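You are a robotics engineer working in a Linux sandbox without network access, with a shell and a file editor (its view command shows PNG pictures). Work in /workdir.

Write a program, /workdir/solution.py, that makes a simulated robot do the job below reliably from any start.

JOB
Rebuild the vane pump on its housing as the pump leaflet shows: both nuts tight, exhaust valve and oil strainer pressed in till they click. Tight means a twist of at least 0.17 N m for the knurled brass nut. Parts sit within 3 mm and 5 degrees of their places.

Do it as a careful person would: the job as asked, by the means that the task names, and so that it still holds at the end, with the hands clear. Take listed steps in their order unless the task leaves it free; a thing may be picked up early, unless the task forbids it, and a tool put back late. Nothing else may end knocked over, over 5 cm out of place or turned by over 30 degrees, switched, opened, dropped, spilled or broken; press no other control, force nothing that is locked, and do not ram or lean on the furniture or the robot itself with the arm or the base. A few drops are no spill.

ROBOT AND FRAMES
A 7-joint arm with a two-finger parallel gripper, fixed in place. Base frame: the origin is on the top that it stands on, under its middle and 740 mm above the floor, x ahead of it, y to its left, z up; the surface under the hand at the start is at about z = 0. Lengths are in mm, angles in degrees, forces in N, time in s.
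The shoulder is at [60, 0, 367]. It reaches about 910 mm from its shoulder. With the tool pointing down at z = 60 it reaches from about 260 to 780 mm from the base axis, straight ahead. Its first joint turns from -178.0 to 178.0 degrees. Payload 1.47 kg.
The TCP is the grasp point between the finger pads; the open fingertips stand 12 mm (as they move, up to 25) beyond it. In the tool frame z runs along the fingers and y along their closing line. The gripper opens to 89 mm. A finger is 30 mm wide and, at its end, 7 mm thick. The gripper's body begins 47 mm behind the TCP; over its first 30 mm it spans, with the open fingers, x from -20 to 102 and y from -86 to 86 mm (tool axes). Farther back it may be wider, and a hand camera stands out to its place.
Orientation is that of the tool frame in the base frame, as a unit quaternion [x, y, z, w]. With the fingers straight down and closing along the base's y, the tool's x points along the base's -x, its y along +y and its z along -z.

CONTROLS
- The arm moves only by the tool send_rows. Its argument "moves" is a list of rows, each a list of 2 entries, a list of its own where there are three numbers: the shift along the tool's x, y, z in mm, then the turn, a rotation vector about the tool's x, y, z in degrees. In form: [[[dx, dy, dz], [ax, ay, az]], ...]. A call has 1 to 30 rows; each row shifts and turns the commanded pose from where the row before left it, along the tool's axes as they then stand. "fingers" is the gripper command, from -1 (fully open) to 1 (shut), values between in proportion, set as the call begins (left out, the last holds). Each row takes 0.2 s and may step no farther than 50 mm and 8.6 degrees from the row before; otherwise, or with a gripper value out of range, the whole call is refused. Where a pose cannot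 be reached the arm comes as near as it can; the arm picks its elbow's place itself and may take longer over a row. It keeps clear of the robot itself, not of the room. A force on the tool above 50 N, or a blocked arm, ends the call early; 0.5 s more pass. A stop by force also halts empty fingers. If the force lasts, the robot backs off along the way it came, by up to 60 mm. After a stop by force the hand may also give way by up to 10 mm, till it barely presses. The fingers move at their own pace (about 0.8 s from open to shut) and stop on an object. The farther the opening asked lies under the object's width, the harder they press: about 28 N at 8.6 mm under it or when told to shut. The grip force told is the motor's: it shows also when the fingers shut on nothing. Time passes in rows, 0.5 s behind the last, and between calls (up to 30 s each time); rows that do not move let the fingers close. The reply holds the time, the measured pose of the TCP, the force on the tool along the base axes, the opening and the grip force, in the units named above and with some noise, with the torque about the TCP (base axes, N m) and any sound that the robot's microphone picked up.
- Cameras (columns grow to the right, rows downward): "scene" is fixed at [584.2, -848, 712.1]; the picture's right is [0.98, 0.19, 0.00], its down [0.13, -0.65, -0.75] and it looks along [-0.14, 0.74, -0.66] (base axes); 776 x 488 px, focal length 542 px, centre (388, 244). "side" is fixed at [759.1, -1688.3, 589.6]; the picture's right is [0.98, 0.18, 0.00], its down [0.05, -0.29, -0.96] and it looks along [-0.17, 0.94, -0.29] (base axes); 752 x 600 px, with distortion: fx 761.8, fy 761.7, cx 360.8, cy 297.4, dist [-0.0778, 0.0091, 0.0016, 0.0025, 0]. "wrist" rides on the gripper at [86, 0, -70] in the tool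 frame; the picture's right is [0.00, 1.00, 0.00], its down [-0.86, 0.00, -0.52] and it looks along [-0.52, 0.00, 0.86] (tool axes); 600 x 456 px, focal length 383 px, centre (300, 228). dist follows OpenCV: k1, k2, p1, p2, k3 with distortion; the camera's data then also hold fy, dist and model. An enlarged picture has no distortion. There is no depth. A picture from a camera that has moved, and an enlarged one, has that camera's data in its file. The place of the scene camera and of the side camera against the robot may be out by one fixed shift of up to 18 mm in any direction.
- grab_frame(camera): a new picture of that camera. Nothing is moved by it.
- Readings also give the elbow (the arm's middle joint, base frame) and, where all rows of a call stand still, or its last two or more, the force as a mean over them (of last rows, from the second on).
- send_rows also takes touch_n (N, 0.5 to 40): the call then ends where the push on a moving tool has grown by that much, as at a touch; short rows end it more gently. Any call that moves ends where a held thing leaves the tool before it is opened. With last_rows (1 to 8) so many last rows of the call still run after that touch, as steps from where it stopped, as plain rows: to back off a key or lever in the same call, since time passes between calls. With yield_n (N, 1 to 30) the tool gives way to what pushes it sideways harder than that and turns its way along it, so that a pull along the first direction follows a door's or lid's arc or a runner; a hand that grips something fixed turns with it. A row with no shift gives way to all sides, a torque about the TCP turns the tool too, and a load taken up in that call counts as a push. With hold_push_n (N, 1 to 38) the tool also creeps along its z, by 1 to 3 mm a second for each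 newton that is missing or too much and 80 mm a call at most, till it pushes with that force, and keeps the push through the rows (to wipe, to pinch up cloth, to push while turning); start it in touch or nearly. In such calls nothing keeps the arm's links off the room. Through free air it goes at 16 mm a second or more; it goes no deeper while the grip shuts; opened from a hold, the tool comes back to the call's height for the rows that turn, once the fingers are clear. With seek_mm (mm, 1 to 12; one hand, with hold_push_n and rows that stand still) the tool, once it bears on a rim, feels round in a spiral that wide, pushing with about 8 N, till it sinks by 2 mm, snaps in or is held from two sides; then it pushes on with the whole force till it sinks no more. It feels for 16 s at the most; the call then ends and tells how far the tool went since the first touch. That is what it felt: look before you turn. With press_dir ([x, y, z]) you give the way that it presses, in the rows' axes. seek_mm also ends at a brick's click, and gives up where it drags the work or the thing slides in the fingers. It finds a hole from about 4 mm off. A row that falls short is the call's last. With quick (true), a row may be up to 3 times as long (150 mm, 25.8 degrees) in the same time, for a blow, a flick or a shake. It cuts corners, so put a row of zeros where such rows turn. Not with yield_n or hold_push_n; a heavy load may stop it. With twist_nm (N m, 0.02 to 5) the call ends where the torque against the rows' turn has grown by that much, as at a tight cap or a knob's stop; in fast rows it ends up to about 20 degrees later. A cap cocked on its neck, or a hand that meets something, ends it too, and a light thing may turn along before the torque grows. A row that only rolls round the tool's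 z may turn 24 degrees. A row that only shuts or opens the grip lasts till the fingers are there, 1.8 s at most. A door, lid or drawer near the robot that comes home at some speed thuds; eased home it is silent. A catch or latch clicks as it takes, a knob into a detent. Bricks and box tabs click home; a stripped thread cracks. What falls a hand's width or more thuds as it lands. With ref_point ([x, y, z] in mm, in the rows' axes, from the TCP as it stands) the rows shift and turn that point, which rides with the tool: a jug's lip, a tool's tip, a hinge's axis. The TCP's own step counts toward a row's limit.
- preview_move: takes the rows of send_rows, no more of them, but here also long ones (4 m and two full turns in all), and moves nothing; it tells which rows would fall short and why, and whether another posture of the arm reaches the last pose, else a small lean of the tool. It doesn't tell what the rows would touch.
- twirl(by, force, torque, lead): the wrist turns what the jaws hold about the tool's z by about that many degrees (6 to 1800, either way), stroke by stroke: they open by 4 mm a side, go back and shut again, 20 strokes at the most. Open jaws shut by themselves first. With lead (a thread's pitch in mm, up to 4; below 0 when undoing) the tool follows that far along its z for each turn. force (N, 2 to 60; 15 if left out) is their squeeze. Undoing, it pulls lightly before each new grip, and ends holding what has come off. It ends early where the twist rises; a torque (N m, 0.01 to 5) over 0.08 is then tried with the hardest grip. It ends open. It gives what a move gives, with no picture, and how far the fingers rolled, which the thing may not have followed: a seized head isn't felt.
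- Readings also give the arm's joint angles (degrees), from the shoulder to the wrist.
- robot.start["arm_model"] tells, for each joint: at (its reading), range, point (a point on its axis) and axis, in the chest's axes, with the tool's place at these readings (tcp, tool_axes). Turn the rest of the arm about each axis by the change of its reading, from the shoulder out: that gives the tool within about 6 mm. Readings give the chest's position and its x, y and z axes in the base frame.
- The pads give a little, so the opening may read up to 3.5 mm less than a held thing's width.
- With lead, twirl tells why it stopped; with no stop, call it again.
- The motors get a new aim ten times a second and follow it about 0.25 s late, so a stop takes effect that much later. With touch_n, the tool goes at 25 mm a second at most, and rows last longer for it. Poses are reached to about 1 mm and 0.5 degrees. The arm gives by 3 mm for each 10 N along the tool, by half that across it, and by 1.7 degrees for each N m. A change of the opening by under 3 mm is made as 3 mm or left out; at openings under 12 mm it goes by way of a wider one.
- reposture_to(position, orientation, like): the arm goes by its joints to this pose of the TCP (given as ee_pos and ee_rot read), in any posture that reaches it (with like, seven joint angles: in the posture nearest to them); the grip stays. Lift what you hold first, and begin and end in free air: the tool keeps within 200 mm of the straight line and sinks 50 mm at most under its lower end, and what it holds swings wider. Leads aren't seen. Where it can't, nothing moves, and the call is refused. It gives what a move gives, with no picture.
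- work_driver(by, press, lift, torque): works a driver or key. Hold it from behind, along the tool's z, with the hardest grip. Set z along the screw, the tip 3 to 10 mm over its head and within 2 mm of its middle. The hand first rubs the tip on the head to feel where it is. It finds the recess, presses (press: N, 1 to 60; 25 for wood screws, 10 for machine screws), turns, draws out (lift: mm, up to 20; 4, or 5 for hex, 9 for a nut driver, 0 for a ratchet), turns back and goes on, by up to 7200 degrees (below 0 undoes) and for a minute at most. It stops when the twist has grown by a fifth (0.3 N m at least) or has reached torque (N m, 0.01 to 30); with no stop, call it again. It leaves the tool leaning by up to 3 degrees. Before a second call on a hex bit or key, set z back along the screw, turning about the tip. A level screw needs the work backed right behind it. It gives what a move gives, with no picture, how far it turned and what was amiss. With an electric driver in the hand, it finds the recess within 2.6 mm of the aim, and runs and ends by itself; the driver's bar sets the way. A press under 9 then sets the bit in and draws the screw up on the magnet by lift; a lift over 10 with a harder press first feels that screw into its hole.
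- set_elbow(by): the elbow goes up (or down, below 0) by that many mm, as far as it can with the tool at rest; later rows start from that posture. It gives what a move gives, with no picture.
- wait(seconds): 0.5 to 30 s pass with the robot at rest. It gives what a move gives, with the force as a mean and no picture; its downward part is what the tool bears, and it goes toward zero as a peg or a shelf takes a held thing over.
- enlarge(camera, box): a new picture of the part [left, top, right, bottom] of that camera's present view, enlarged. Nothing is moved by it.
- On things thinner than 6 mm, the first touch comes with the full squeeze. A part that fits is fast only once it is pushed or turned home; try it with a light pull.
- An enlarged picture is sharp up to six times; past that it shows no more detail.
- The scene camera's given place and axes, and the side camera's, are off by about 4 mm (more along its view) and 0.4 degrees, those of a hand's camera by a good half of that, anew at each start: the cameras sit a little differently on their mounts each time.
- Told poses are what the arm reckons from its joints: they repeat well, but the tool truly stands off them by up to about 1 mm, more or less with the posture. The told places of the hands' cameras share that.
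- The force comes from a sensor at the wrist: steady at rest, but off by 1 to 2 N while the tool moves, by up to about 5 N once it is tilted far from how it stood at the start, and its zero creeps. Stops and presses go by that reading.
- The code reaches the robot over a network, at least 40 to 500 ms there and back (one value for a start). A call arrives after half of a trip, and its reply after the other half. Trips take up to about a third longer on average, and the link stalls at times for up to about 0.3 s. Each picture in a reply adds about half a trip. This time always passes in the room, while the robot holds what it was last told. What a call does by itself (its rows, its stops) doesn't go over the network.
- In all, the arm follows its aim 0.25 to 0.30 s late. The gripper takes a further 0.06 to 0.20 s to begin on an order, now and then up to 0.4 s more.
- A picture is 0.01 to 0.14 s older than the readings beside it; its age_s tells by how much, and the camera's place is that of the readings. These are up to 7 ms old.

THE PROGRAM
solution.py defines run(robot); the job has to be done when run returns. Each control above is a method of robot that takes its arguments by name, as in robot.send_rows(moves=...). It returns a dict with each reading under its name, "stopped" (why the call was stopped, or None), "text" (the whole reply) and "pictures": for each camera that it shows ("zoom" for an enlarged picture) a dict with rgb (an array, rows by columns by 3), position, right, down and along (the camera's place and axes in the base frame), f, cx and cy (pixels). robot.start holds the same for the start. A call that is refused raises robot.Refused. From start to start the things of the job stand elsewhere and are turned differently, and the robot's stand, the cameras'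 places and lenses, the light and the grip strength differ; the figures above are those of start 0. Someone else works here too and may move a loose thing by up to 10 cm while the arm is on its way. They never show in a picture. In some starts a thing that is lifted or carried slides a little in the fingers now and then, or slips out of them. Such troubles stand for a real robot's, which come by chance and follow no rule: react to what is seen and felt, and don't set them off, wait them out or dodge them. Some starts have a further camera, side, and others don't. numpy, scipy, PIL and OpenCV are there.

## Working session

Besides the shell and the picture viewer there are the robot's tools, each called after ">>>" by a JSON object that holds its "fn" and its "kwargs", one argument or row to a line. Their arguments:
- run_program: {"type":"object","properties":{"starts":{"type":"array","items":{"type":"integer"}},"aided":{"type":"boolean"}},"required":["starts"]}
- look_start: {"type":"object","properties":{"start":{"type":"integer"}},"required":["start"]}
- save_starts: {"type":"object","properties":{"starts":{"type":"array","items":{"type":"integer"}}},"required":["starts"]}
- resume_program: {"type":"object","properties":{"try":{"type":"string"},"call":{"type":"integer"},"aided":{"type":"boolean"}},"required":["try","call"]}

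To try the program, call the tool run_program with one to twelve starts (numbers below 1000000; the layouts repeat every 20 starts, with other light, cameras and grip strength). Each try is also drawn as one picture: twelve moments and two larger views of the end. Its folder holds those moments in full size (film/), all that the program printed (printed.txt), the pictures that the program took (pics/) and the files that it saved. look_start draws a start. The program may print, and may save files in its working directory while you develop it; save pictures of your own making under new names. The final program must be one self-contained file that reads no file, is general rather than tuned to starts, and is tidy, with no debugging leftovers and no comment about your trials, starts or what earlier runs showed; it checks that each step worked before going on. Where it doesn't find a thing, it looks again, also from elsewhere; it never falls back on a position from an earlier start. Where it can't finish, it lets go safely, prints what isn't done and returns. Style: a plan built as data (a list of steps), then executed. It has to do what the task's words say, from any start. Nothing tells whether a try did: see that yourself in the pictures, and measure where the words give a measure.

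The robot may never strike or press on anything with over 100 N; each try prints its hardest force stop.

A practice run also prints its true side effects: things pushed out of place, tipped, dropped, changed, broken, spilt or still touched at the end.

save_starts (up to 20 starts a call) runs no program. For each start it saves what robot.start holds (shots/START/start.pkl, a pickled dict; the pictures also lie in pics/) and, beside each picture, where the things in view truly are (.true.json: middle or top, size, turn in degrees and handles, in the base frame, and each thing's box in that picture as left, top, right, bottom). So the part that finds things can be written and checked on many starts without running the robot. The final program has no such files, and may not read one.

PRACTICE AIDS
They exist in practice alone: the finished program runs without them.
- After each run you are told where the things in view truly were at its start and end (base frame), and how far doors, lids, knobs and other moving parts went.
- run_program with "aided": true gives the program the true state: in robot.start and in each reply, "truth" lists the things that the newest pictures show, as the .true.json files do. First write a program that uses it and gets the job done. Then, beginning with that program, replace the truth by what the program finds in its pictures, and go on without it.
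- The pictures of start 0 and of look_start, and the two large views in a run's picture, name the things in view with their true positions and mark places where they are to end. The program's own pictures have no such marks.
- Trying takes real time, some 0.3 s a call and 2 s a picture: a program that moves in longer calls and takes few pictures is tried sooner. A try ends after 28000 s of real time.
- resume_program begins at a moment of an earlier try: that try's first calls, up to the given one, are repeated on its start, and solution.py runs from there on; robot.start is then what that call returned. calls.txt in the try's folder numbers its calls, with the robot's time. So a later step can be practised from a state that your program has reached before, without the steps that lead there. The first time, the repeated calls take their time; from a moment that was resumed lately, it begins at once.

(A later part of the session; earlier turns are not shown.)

>>> {"fn": "run_program", "kwargs": {
  "starts": [1],
  "aided": true
}}

```text
start 1: the program crashed; ended at 2 s after 1 calls; force stops 0; side effects: none; picture: runs/003_start1/film.png
truly, at the start (base frame, mm): orange shaft seal middle [496.0, -218.0, 23.0], turned -49.0 degrees; tall slotted rotor middle [219.0, 7.0, 13.0], turned -55.0 degrees; tall stator ring middle [259.0, -169.0, 13.0], turned -60.0 degrees; tall brown vane middle [531.0, -168.0, 25.0], turned 41.0 degrees; tall brown vane middle [557.0, -199.0, 25.0], turned 41.0 degrees; short slotted rotor middle [156.0, 216.0, 8.0], turned 20.0 degrees; short stator ring middle [365.0, 153.0, 8.0], turned -69.0 degrees; short green vane middle [414.0, -135.0, 16.0], turned -130.0 degrees; short green vane middle [487.0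, -322.0, 8.0], turned -111.0 degrees; flat middle plate middle [727.0, -216.0, 15.0], turned -62.0 degrees; black end cover middle [628.0, -90.0, 11.0], turned -48.0 degrees; small steel washer middle [542.0, -271.0, 21.0], turned -49.0 degrees; small steel washer middle [581.0, -316.0, 21.0], turned -49.0 degrees; knurled brass nut middle [508.0, -23.0, 8.0], turned 0.0 degrees; knurled brass nut middle [484.0, 88.0, 8.0], turned -176.0 degrees; red exhaust valve middle [444.0, -434.0, 9.0], turned -152.0 degrees
truly, at the end (base frame, mm): orange shaft seal middle [496.0, -218.0, 23.0], turned -49.0 degrees; tall slotted rotor middle [219.0, 7.0, 13.0], turned -55.0 degrees; tall stator ring middle [259.0, -169.0, 13.0], turned -60.0 degrees; tall brown vane middle [531.0, -168.0, 25.0], turned 41.0 degrees; tall brown vane middle [557.0, -199.0, 25.0], turned 41.0 degrees; short slotted rotor middle [156.0, 216.0, 8.0], turned 20.0 degrees; short stator ring middle [365.0, 153.0, 8.0], turned -69.0 degrees; short green vane middle [414.0, -135.0, 16.0], turned -130.0 degrees; short green vane middle [487.0, -322.0, 8.0], turned -111.0 degrees; flat middle plate middle [727.0, -216.0, 15.0], turned -62.0 degrees; black end cover middle [628.0, -90.0, 11.0], turned -48.0 degrees; small steel washer middle [542.0, -271.0, 21.0], turned -49.0 degrees; small steel washer middle [581.0, -316.0, 21.0], turned -49.0 degrees; knurled brass nut middle [508.0, -23.0, 8.0], turned 0.0 degrees; knurled brass nut middle [484.0, 88.0, 8.0], turned -176.0 degrees; red exhaust valve middle [444.0, -434.0, 9.0], turned -152.0 degrees
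view [ 510. -113.  331.] [497.7, -85.5, 336.8] None [109.7, -109.3, -44.5, 119.5, -86.7, 128.0, -175.4] []
time_s: 2.4
ee_pos: [497.7, -85.5, 336.8]
ee_rot: [-0.323, 0.942, 0.034, 0.085]
wrist_force: [0.1, -0.2, 0.1]
moment: [0.03, 0.01, 0.01]
opening: 88.7
grasp_force: 0.1
joint angles: [109.7, -109.3, -44.5, 119.5, -86.7, 128.0, -175.4]
elbow: [192.0, -260.1, 305.8]
out of reach, approached as far as the arm can: row 7 (row 7: joint 7 at its end (1 is at the shoulder); short by 31.0 mm and 5.0 degrees)
joints allow a turn about the tool's z of: [350.0, 0.0]
chest position: [0.0, 0.1, 367.0]
chest axes: [[1.0, 0.0, 0.0], [0.0, 1.0, 0.0], [0.0, 0.0, 1.0]]
Traceback (most recent call last):
  File "solution.py", line 62, in run
    save('leaf',r['pictures']['wrist'])
                ~~~~~~~~~~~~~^^^^^^^^^
KeyError: 'wrist'
```

```bash
cd /workdir && cat > dev/base.py <<'EOF'
import numpy as np, cv2, json, pickle
from scipy.spatial.transform import Rotation as Rot
def ray(p,u,v):
    d=np.array(p['along'])+np.array(p['right'])*(u-p['cx'])/p['f']+np.array(p['down'])*(v-p['cy'])/p['f']
    return d/np.linalg.norm(d)
def onz(p,u,v,z=0):
    d=ray(p,u,v);o=np.array(p['position']);return o+d*(z-o[2])/d[2]
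def proj(p,X):
    d=np.asarray(X,float)-np.array(p['position'])
    w=d@np.array(p['along'])
    return np.stack([p['cx']+p['f']*(d@np.array(p['right']))/w,p['cy']+p['f']*(d@np.array(p['down']))/w],-1)
def rz(a): return Rot.from_euler('z',a,degrees=True).as_matrix()
def ry(a): return Rot.from_euler('y',a,degrees=True).as_matrix()
def down(h): return rz(h)@np.diag([1.,-1,-1])
def wrap(a): return (a+180)%360-180
def azim(p): return np.degrees(np.arctan2(p[1],p[0]-60))
def split(R):
    z=R[:,2];ax=np.cross([0,0,-1.],z);s=np.linalg.norm(ax)
    t=ax/s*np.arctan2(s,-z[2]) if s>1e-9 else np.zeros(3)
    x=Rot.from_rotvec(-t).apply(R[:,0])
    return t,np.degrees(np.arctan2(x[1],x[0]))
CAMP=np.array([86.,0,-70]);CAMA=np.array([-0.52,0,0.855])
class Arm:
    def __init__(s,robot):
        s.r=robot;s.last=robot.start
    @property
    def p(s): return np.array(s.last['ee_pos'])
    @property
    def R(s): return Rot.from_quat(s.last['ee_rot']).as_matrix()
    def send(s,rows,**k):
        for i in range(0,len(rows),30):
            s.last=s.r.send_rows(moves=rows[i:i+30],**k)
            if s.last['stopped']: print('STOP',s.last['stopped']);break
            if 'out of reach' in s.last['text']: print(s.last['text'])
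        return s.last
    def go(s,p,R=None,step=45,**k):
        R=s.R if R is None else R
        p=np.array(p,float);p0,R0=s.p,s.R
        t0,h0=split(R0);t1,h1=split(R)
        h0=azim(p0)-wrap(azim(p0)-h0);h1=azim(p)-wrap(azim(p)-h1)
        n=int(max(1,np.ceil(np.linalg.norm(p-p0)/step),np.ceil((abs(h1-h0)+np.degrees(np.linalg.norm(t1-t0)))/8.3)))
        rows=[];pc,Rc=p0,R0
        for i in range(1,n+1):
            f=i/n;pn=p0+(p-p0)*f;Rn=Rot.from_rotvec(t0+(t1-t0)*f).as_matrix()@down(h0+(h1-h0)*f)
            rows.append([(Rc.T@(pn-pc)).tolist(),Rot.from_matrix(Rc.T@Rn).as_rotvec(degrees=True).tolist()]);pc,Rc=pn,Rn
        return s.send(rows,**k)
    def cam(s):
        R=s.R
        return dict(position=s.p+R@CAMP,right=R[:,1],down=R@np.array([-.855,0,-.518]),along=R@np.array([-.518,0,.855]),f=382.9,cx=300,cy=228)
    def zoom(s,name,X,half):
        p=s.cam()
        u,v=proj(p,X);d=(np.array(X)-p['position'])@p['along'];h=half*p['f']/d
        H,W=456,600
        r=s.r.enlarge(camera='wrist',box=[int(max(0,u-h*W/H)),int(max(0,v-h)),int(min(W,u+h*W/H)),int(min(H,v+h))])
        z=r['pictures']['zoom'];save(name,z);return r
    def view(a,X,az,el,d,up=10):
        X=np.array(X,float)
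        w=rz(az)@np.array([np.cos(np.radians(el)),0,-np.sin(np.radians(el))])
        R=rz(az)@ry(-(58.7-up-el))@down(180)
        p=X-w*d-R@CAMP
        r=a.go(p,R)
        print('view',np.round(p),r['ee_pos'],r['stopped'],r['joint angles'])
        return r
def save(name,z):
    cv2.imwrite(name+'.png',z['rgb'][:,:,::-1])
    json.dump({k:(np.asarray(v).tolist()) for k,v in z.items() if k!='rgb'},open(name+'.json','w'))
def load(name):
    p=json.load(open(name+'.json'));p={k:(np.array(v) if isinstance(v,list) else v) for k,v in p.items()};p['rgb']=cv2.imread(name+'.png')[:,:,::-1].copy();return p
EOF
cat dev/base.py > solution.py && cat >> solution.py <<'EOF'
def run(robot):
    a=Arm(robot)
    r=a.view([698,58,135],42.3,35,430,12)
    save('leaf',robot.grab_frame(camera='wrist')['pictures']['wrist'])
    o=np.array([508.6,177,0]);e=np.array([290.1,-318.6,0]);u=np.array([0.74*128,0.673*128,275])
    for j in range(3):
        for i in range(5):
            a.zoom(f'L{j*5+i+1}',o+e*(0.115+0.192*i)+u*(0.73-0.285*j),52)
    H=[432,-62,45]
    for k,(az,el) in enumerate([(42,80),(42,35),(132,35),(-138,60),(-138,88)]):
        r=a.view(H,az,el,300,0);r=a.zoom(f'H{k}',H,75)
    print(r['truth'])
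    print(r.keys())
EOF
cat > dev/mont.py <<'EOF'
import sys,cv2,numpy as np
out,cols=sys.argv[1],int(sys.argv[2]);fs=sys.argv[3:]
sc=1
if fs[0].replace('.','').isdigit(): sc=float(fs[0]);fs=fs[1:]
ims=[cv2.imread(f) for f in fs];h,w=ims[0].shape[:2];h=int(h*sc);w=int(w*sc)
ims=[cv2.putText(cv2.resize(i,(w,h),interpolation=cv2.INTER_AREA),f.split('/')[-1][:-4],(3,12),0,0.4,(0,255,255),1) for i,f in zip(ims,fs)]
while len(ims)%cols: ims.append(ims[0]*0)
cv2.imwrite(out,np.vstack([np.hstack(ims[i:i+cols]) for i in range(0,len(ims),cols)]))
EOF
```

```text
(no output)
```

>>> {"fn": "run_program", "kwargs": {
  "starts": [1],
  "aided": true
}}

```text
start 1: the program ran to its end; ended at 23 s after 28 calls; force stops 0; side effects: none; picture: runs/004_start1/film.png
truly, at the start (base frame, mm): orange shaft seal middle [496.0, -218.0, 23.0], turned -49.0 degrees; tall slotted rotor middle [219.0, 7.0, 13.0], turned -55.0 degrees; tall stator ring middle [259.0, -169.0, 13.0], turned -60.0 degrees; tall brown vane middle [531.0, -168.0, 25.0], turned 41.0 degrees; tall brown vane middle [557.0, -199.0, 25.0], turned 41.0 degrees; short slotted rotor middle [156.0, 216.0, 8.0], turned 20.0 degrees; short stator ring middle [365.0, 153.0, 8.0], turned -69.0 degrees; short green vane middle [414.0, -135.0, 16.0], turned -130.0 degrees; short green vane middle [487.0, -322.0, 8.0], turned -111.0 degrees; flat middle plate middle [727.0, -216.0, 15.0], turned -62.0 degrees; black end cover middle [628.0, -90.0, 11.0], turned -48.0 degrees; small steel washer middle [542.0, -271.0, 21.0], turned -49.0 degrees; small steel washer middle [581.0, -316.0, 21.0], turned -49.0 degrees; knurled brass nut middle [508.0, -23.0, 8.0], turned 0.0 degrees; knurled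 brass nut middle [484.0, 88.0, 8.0], turned -176.0 degrees; red exhaust valve middle [444.0, -434.0, 9.0], turned -152.0 degrees
truly, at the end (base frame, mm): orange shaft seal middle [496.0, -218.0, 23.0], turned -49.0 degrees; tall slotted rotor middle [219.0, 7.0, 13.0], turned -55.0 degrees; tall stator ring middle [259.0, -169.0, 13.0], turned -60.0 degrees; tall brown vane middle [531.0, -168.0, 25.0], turned 41.0 degrees; tall brown vane middle [557.0, -199.0, 25.0], turned 41.0 degrees; short slotted rotor middle [156.0, 216.0, 8.0], turned 20.0 degrees; short stator ring middle [365.0, 153.0, 8.0], turned -69.0 degrees; short green vane middle [414.0, -135.0, 16.0], turned -130.0 degrees; short green vane middle [487.0, -322.0, 8.0], turned -111.0 degrees; flat middle plate middle [727.0, -216.0, 15.0], turned -62.0 degrees; black end cover middle [628.0, -90.0, 11.0], turned -48.0 degrees; small steel washer middle [542.0, -271.0, 21.0], turned -49.0 degrees; small steel washer middle [581.0, -316.0, 21.0], turned -49.0 degrees; knurled brass nut middle [508.0, -23.0, 8.0], turned 0.0 degrees; knurled brass nut middle [484.0, 88.0, 8.0], turned -176.0 degrees; red exhaust valve middle [444.0, -434.0, 9.0], turned -152.0 degrees
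44.7, -43.8]
view [410. -82. 242.] [409.4, -81.9, 240.8] None [27.2, -34.0, -55.9, 159.8, -0.9, 29.1, -67.6]
[{'name': 'orange shaft seal', 'centre': [496.0, -218.0, 23.0], 'size': [25.0, 25.0, 6.0], 'yaw': -49.0, 'tilt': 0, 'foot_top_z': [20.0, 26.0]}, {'name': 'tall slotted rotor', 'centre': [219.0, 7.0, 13.0], 'size': [54.0, 54.0, 26.0], 'yaw': -55.0, 'tilt': 0, 'foot_top_z': [0.0, 26.0]}, {'name': 'tall stator ring', 'centre': [259.0, -169.0, 13.0], 'size': [118.0, 81.0, 26.0], 'yaw': -60.0, 'tilt': 0, 'foot_top_z': [0.0, 26.0]}, {'name': 'tall brown vane', 'centre': [531.0, -168.0, 25.0], 'size': [20.0, 5.0, 25.0], 'yaw': 41.0, 'tilt': 0, 'foot_top_z': [12.0, 37.0]}, {'name': 'tall brown vane', 'centre': [557.0, -199.0, 25.0], 'size': [20.0, 5.0, 25.0], 'yaw': 41.0, 'tilt': 0, 'foot_top_z': [12.0, 37.0]}, {'name': 'short slotted rotor', 'centre': [156.0, 216.0, 8.0], 'size': [54.0, 54.0, 16.0], 'yaw': 20.0, 'tilt': 0, 'foot_top_z': [0.0, 16.0]}, {'name': 'short stator ring', 'centre': [365.0, 153.0, 8.0], 'size': [118.0, 81.0, 16.0], 'yaw': -69.0, 'tilt': 0, 'foot_top_z': [0.0, 16.0]}, {'name': 'short green vane', 'centre': [414.0, -135.0, 16.0], 'size': [20.0, 5.0, 15.0], 'yaw': -130.0, 'tilt': 0, 'foot_top_z': [8.0, 23.0]}, {'name': 'short green vane', 'centre': [487.0, -322.0, 8.0], 'size': [20.0, 5.0, 15.0], 'yaw': -111.0, 'tilt': 0, 'foot_top_z': [0.0, 15.0]}, {'name': 'flat middle plate', 'centre': [727.0, -216.0, 15.0], 'size': [118.0, 81.0, 6.0], 'yaw': -62.0, 'tilt': 0, 'foot_top_z': [12.0, 18.0]}, {'name': 'black end cover', 'centre': [628.0, -90.0, 11.0], 'size': [118.0, 81.0, 22.0], 'yaw': -48.0, 'tilt': 0, 'foot_top_z': [0.0, 22.0]}, {'name': 'small steel washer', 'centre': [542.0, -271.0, 21.0], 'size': [18.0, 18.0, 2.0], 'yaw': -49.0, 'tilt': 0, 'foot_top_z':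 [20.0, 22.0]}, {'name': 'small steel washer', 'centre': [581.0, -316.0, 21.0], 'size': [18.0, 18.0, 2.0], 'yaw': -49.0, 'tilt': 0, 'foot_top_z': [20.0, 22.0]}, {'name': 'knurled brass nut', 'centre': [508.0, -23.0, 8.0], 'size': [25.0, 25.0, 15.0], 'yaw': 0.0, 'tilt': 0, 'foot_top_z': [0.0, 15.0]}, {'name': 'knurled brass nut', 'centre': [484.0, 88.0, 8.0], 'size': [25.0, 25.0, 15.0], 'yaw': -176.0, 'tilt': 0, 'foot_top_z': [0.0, 15.0]}, {'name': 'red exhaust valve', 'centre': [444.0, -434.0, 9.0], 'size': [20.0, 20.0, 24.0], 'yaw': -152.0, 'tilt': 106, 'foot_top_z': [-4.0, 21.0]}]
dict_keys(['stopped', 'text', '2.38 times; it has an f, cx and cy of its own', 'truth', 'pictures'])
```

```bash
cd /workdir && R=runs/004_start1; grep -v "^\[{" $R/printed.txt | cut -c1-200; python3 dev/mont.py v/a.png 3 $R/L{1,2,3,4,5,6}.png; python3 dev/mont.py v/b.png 3 $R/L{7,8,9,10,11,12,13,14,15}.png; python3 dev/mont.py v/c.png 3 $R/H{0,1,2,3,4}.png $R/leaf.png
```

```text
view [ 510. -113.  331.] [509.7, -113.4, 330.5] None [4.9, -5.8, -22.7, 124.2, 9.7, 55.6, 115.1]
view [434. -60. 244.] [433.8, -60.7, 244.0] None [10.3, 0.9, -11.3, 129.4, -16.0, 66.4, 145.5]
view [ 329. -155.  188.] [328.4, -154.0, 187.0] None [7.4, -26.9, -54.6, 163.8, 4.1, 31.1, 90.3]
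view [ 525. -165.  188.] [525.8, -164.9, 187.5] None [10.9, 39.8, -44.2, 95.1, 33.3, 82.2, 3.3]
view [481. -18. 233.] [480.3, -18.0, 233.4] None [34.9, -3.0, -37.6, 136.6, -1.3, 44.7, -43.8]
view [410. -82. 242.] [409.4, -81.9, 240.8] None [27.2, -34.0, -55.9, 159.8, -0.9, 29.1, -67.6]
dict_keys(['stopped', 'text', '2.38 times; it has an f, cx and cy of its own', 'truth', 'pictures'])
```

View /workdir/v/a.png

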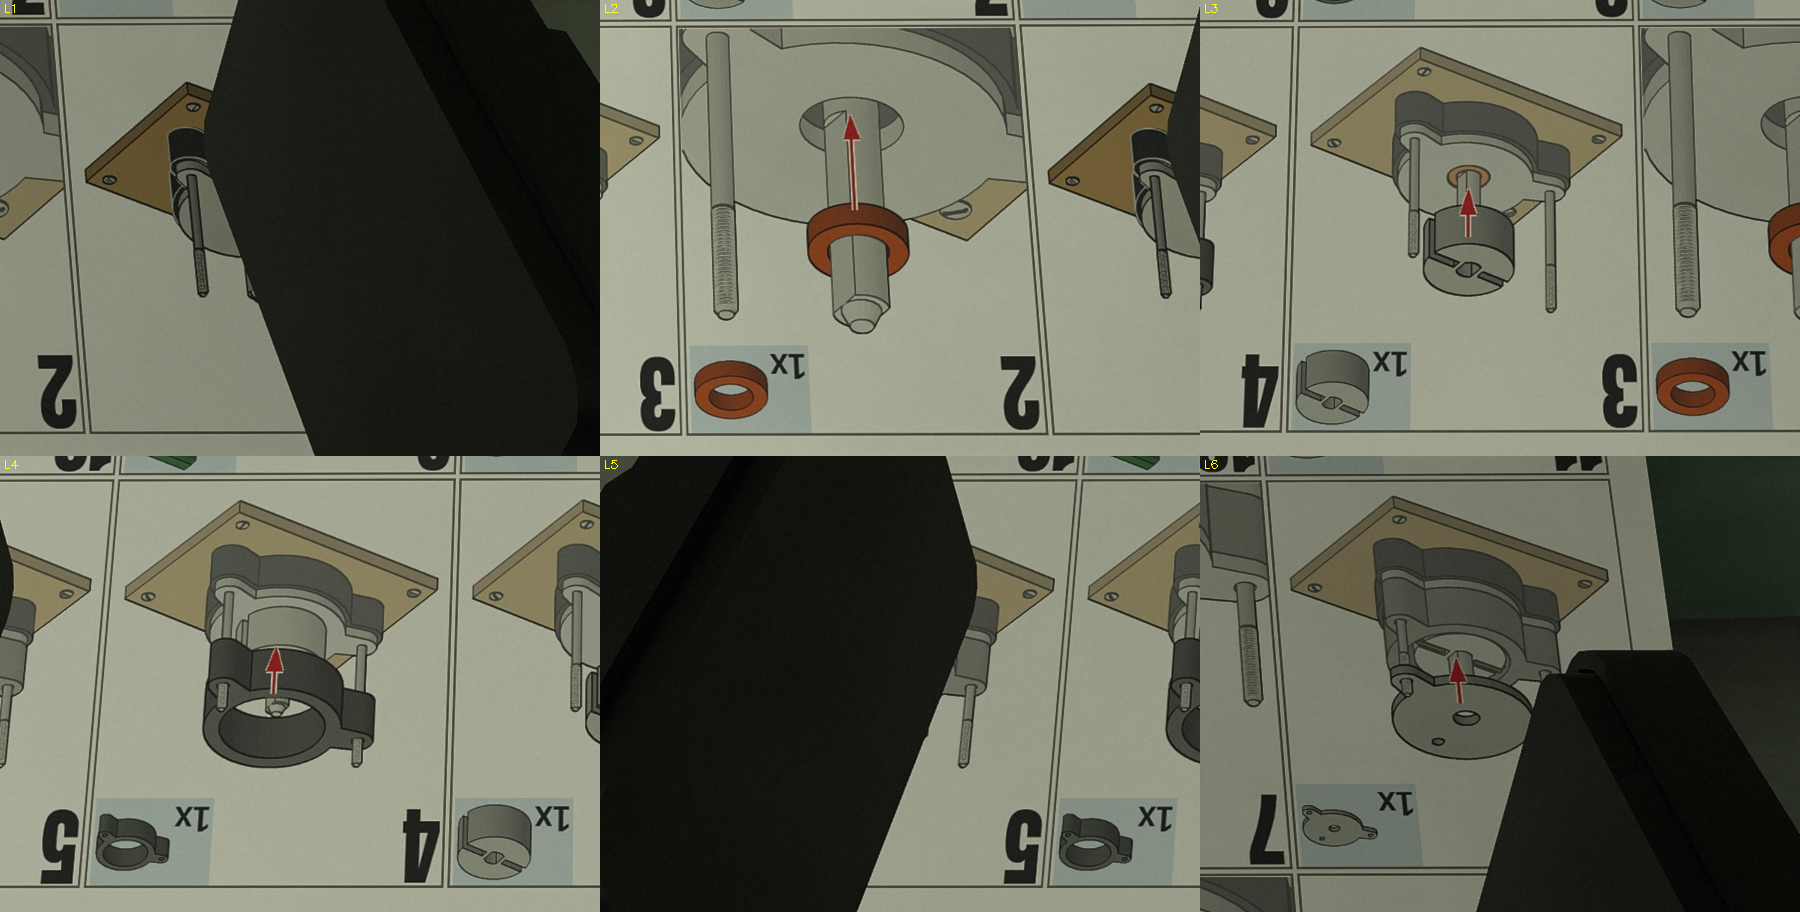

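View /workdir/v/b.png

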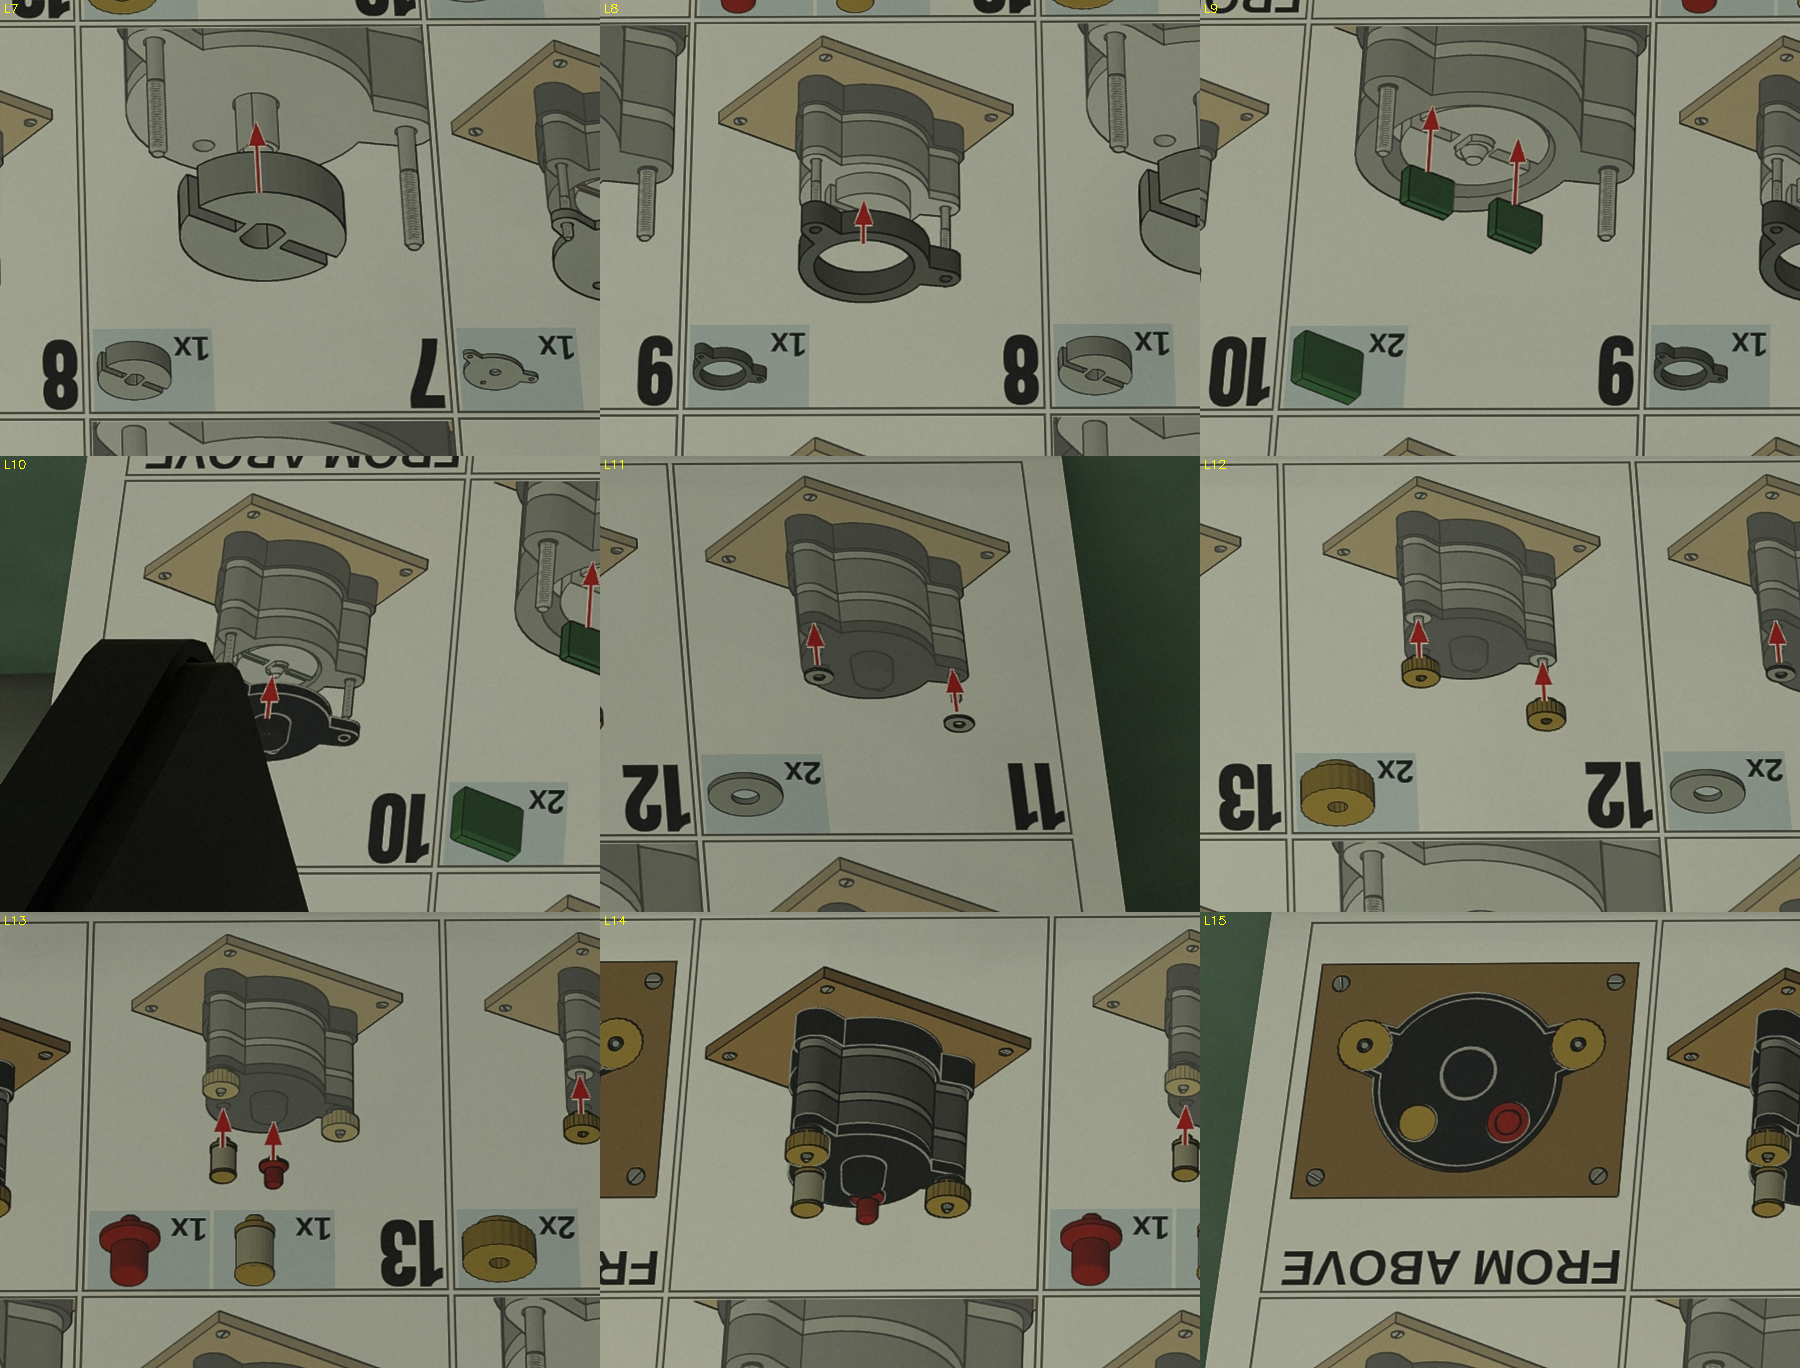

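View /workdir/v/c.png

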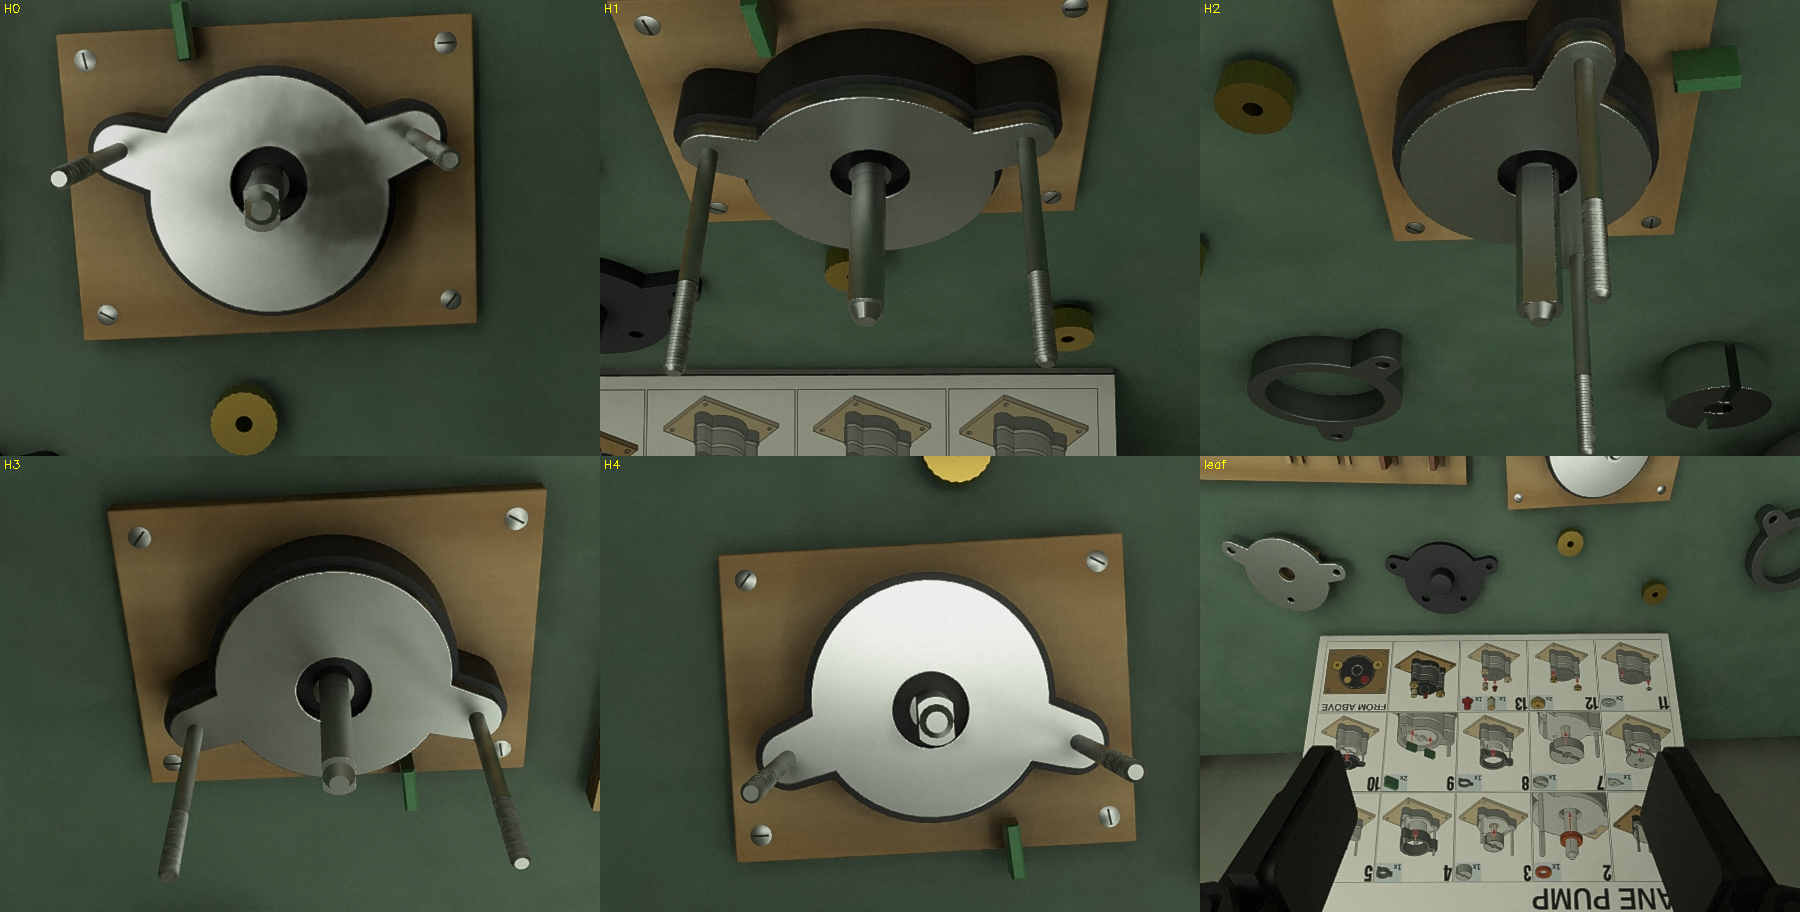

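```bash
cd /workdir && cat dev/base.py > solution.py && cat >> solution.py <<'EOF'
def run(robot):
    a=Arm(robot)
    things=dict(hous=([432,-62,45],75),seal=([496,-218,23],25),vane=([544,-183,25],40),wash=([542,-271,21],22),holes=([655,-300,12],45),slots=([596,-245,15],45),
      valve=([444,-434,9],22),strain=([785,-322,9],28),plate=([727,-216,15],62),cover=([628,-90,11],62),nut=([508,-23,8],22),sring=([365,153,8],62),trot=([219,7,13],40),tring=([259,-169,13],62),srot=([156,216,8],40))
    import io,contextlib
    for n,(X,h) in things.items():
        az=azim(X)
        if n in('strain','plate','cover'): vs=[(az+25,70,260),(az+60,45,260),(az-30,45,260)]
        elif n in('trot','tring','srot'): vs=[(az+180,75,330),(az+180,40,300),(az+130,55,330)]
        elif n=='hous': vs=[(az+180,75,260),(az+90,70,260),(az+20,60,260),(az-90,70,260),(az-20,60,260),(az-90,35,290)]
        elif n in('nut','sring'): vs=[(az+90,80,260),(az+30,30,280),(az-40,55,260)]
        else: vs=[(az+90,80,260),(az+120,30,280),(az+200,55,260)]
        for k,(z,el,d) in enumerate(vs):
            with contextlib.redirect_stdout(io.StringIO()):
                a.view(X,z,el,d,min(0,58.7-el))
            try: a.zoom(f'{n}{k}',X,h)
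            except robot.Refused as e: print(n,k,e)
    for k,(h,f) in enumerate([(90,-1),(90,0),(90,0.6),(90,1),(0,1)]):
        r=a.go([420,-350,120],down(h));r=a.send([[[0,0,0],[0,0,0]]]*6,fingers=f)
        print(f,r['opening'],r['ee_pos'],r['grasp_force'])
        save(f'gw{k}',robot.grab_frame(camera='wrist')['pictures']['wrist'])
        p=robot.start['pictures']['side'];u,v=proj(p,[420,-350,230])
        save(f'gs{k}',robot.enlarge(camera='side',box=[int(u-110),int(v-90),int(u+110),int(v+90)])['pictures']['zoom'])
EOF
```

```text
(no output)
```

>>> {"fn": "run_program", "kwargs": {
  "starts": [1],
  "aided": true
}}

```text
start 1: the program ran to its end; ended at 213 s after 124 calls; force stops 0; side effects: none; picture: runs/005_start1/film.png
truly, at the start (base frame, mm): orange shaft seal middle [496.0, -218.0, 23.0], turned -49.0 degrees; tall slotted rotor middle [219.0, 7.0, 13.0], turned -55.0 degrees; tall stator ring middle [259.0, -169.0, 13.0], turned -60.0 degrees; tall brown vane middle [531.0, -168.0, 25.0], turned 41.0 degrees; tall brown vane middle [557.0, -199.0, 25.0], turned 41.0 degrees; short slotted rotor middle [156.0, 216.0, 8.0], turned 20.0 degrees; short stator ring middle [365.0, 153.0, 8.0], turned -69.0 degrees; short green vane middle [414.0, -135.0, 16.0], turned -130.0 degrees; short green vane middle [487.0, -322.0, 8.0], turned -111.0 degrees; flat middle plate middle [727.0, -216.0, 15.0], turned -62.0 degrees; black end cover middle [628.0, -90.0, 11.0], turned -48.0 degrees; small steel washer middle [542.0, -271.0, 21.0], turned -49.0 degrees; small steel washer middle [581.0, -316.0, 21.0], turned -49.0 degrees; knurled brass nut middle [508.0, -23.0, 8.0], turned 0.0 degrees; knurled brass nut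 middle [484.0, 88.0, 8.0], turned -176.0 degrees; red exhaust valve middle [444.0, -434.0, 9.0], turned -152.0 degrees
truly, at the end (base frame, mm): orange shaft seal middle [496.0, -218.0, 23.0], turned -49.0 degrees; tall slotted rotor middle [219.0, 7.0, 13.0], turned -55.0 degrees; tall stator ring middle [259.0, -169.0, 13.0], turned -60.0 degrees; tall brown vane middle [531.0, -168.0, 25.0], turned 41.0 degrees; tall brown vane middle [557.0, -199.0, 25.0], turned 41.0 degrees; short slotted rotor middle [156.0, 216.0, 8.0], turned 20.0 degrees; short stator ring middle [365.0, 153.0, 8.0], turned -69.0 degrees; short green vane middle [414.0, -135.0, 16.0], turned -130.0 degrees; short green vane middle [487.0, -322.0, 8.0], turned -111.0 degrees; flat middle plate middle [727.0, -216.0, 15.0], turned -62.0 degrees; black end cover middle [628.0, -90.0, 11.0], turned -48.0 degrees; small steel washer middle [542.0, -271.0, 21.0], turned -49.0 degrees; small steel washer middle [581.0, -316.0, 21.0], turned -49.0 degrees; knurled brass nut middle [508.0, -23.0, 8.0], turned 0.0 degrees; knurled brass nut middle [484.0, 88.0, 8.0], turned -176.0 degrees; red exhaust valve middle [444.0, -434.0, 9.0], turned -152.0 degrees
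-1 88.7 [422.3, -348.9, 121.7] 0.1
0 44.4 [419.8, -350.2, 120.3] 0.2
0.6 18.4 [420.7, -349.6, 120.3] 0.1
1 0.0 [419.4, -350.7, 119.2] 20.9
1 0.0 [420.3, -349.7, 120.8] 21.2
```

```bash
cd /workdir; R=runs/005_start1; head -12 $R/calls.txt | tr '\n' ';'; python3 dev/mont.py v/a.png 4 0.8 $R/{seal,wash,valve,strain}0.png $R/{seal,wash,valve,strain}1.png $R/{vane,holes,slots,nut}1.png;  python3 dev/mont.py v/b.png 4 0.8 $R/{plate,cover,sring,trot}0.png $R/{plate,cover,sring,trot}1.png $R/{tring0,tring1,srot0,srot1}.png; python3 dev/mont.py v/c.png 4 0.65 $R/gs{0,1,3,4}.png $R/gw{0,1,2,3}.png
```

```text
1 5.2 s send_rows;2 5.3 s enlarge;3 8.1 s send_rows;4 8.2 s enlarge;5 10.6 s send_rows;6 10.7 s enlarge;7 17.3 s send_rows;8 18.1 s send_rows;9 18.2 s enlarge;10 20.6 s send_rows;11 20.7 s enlarge;12 23.7 s send_rows;
```

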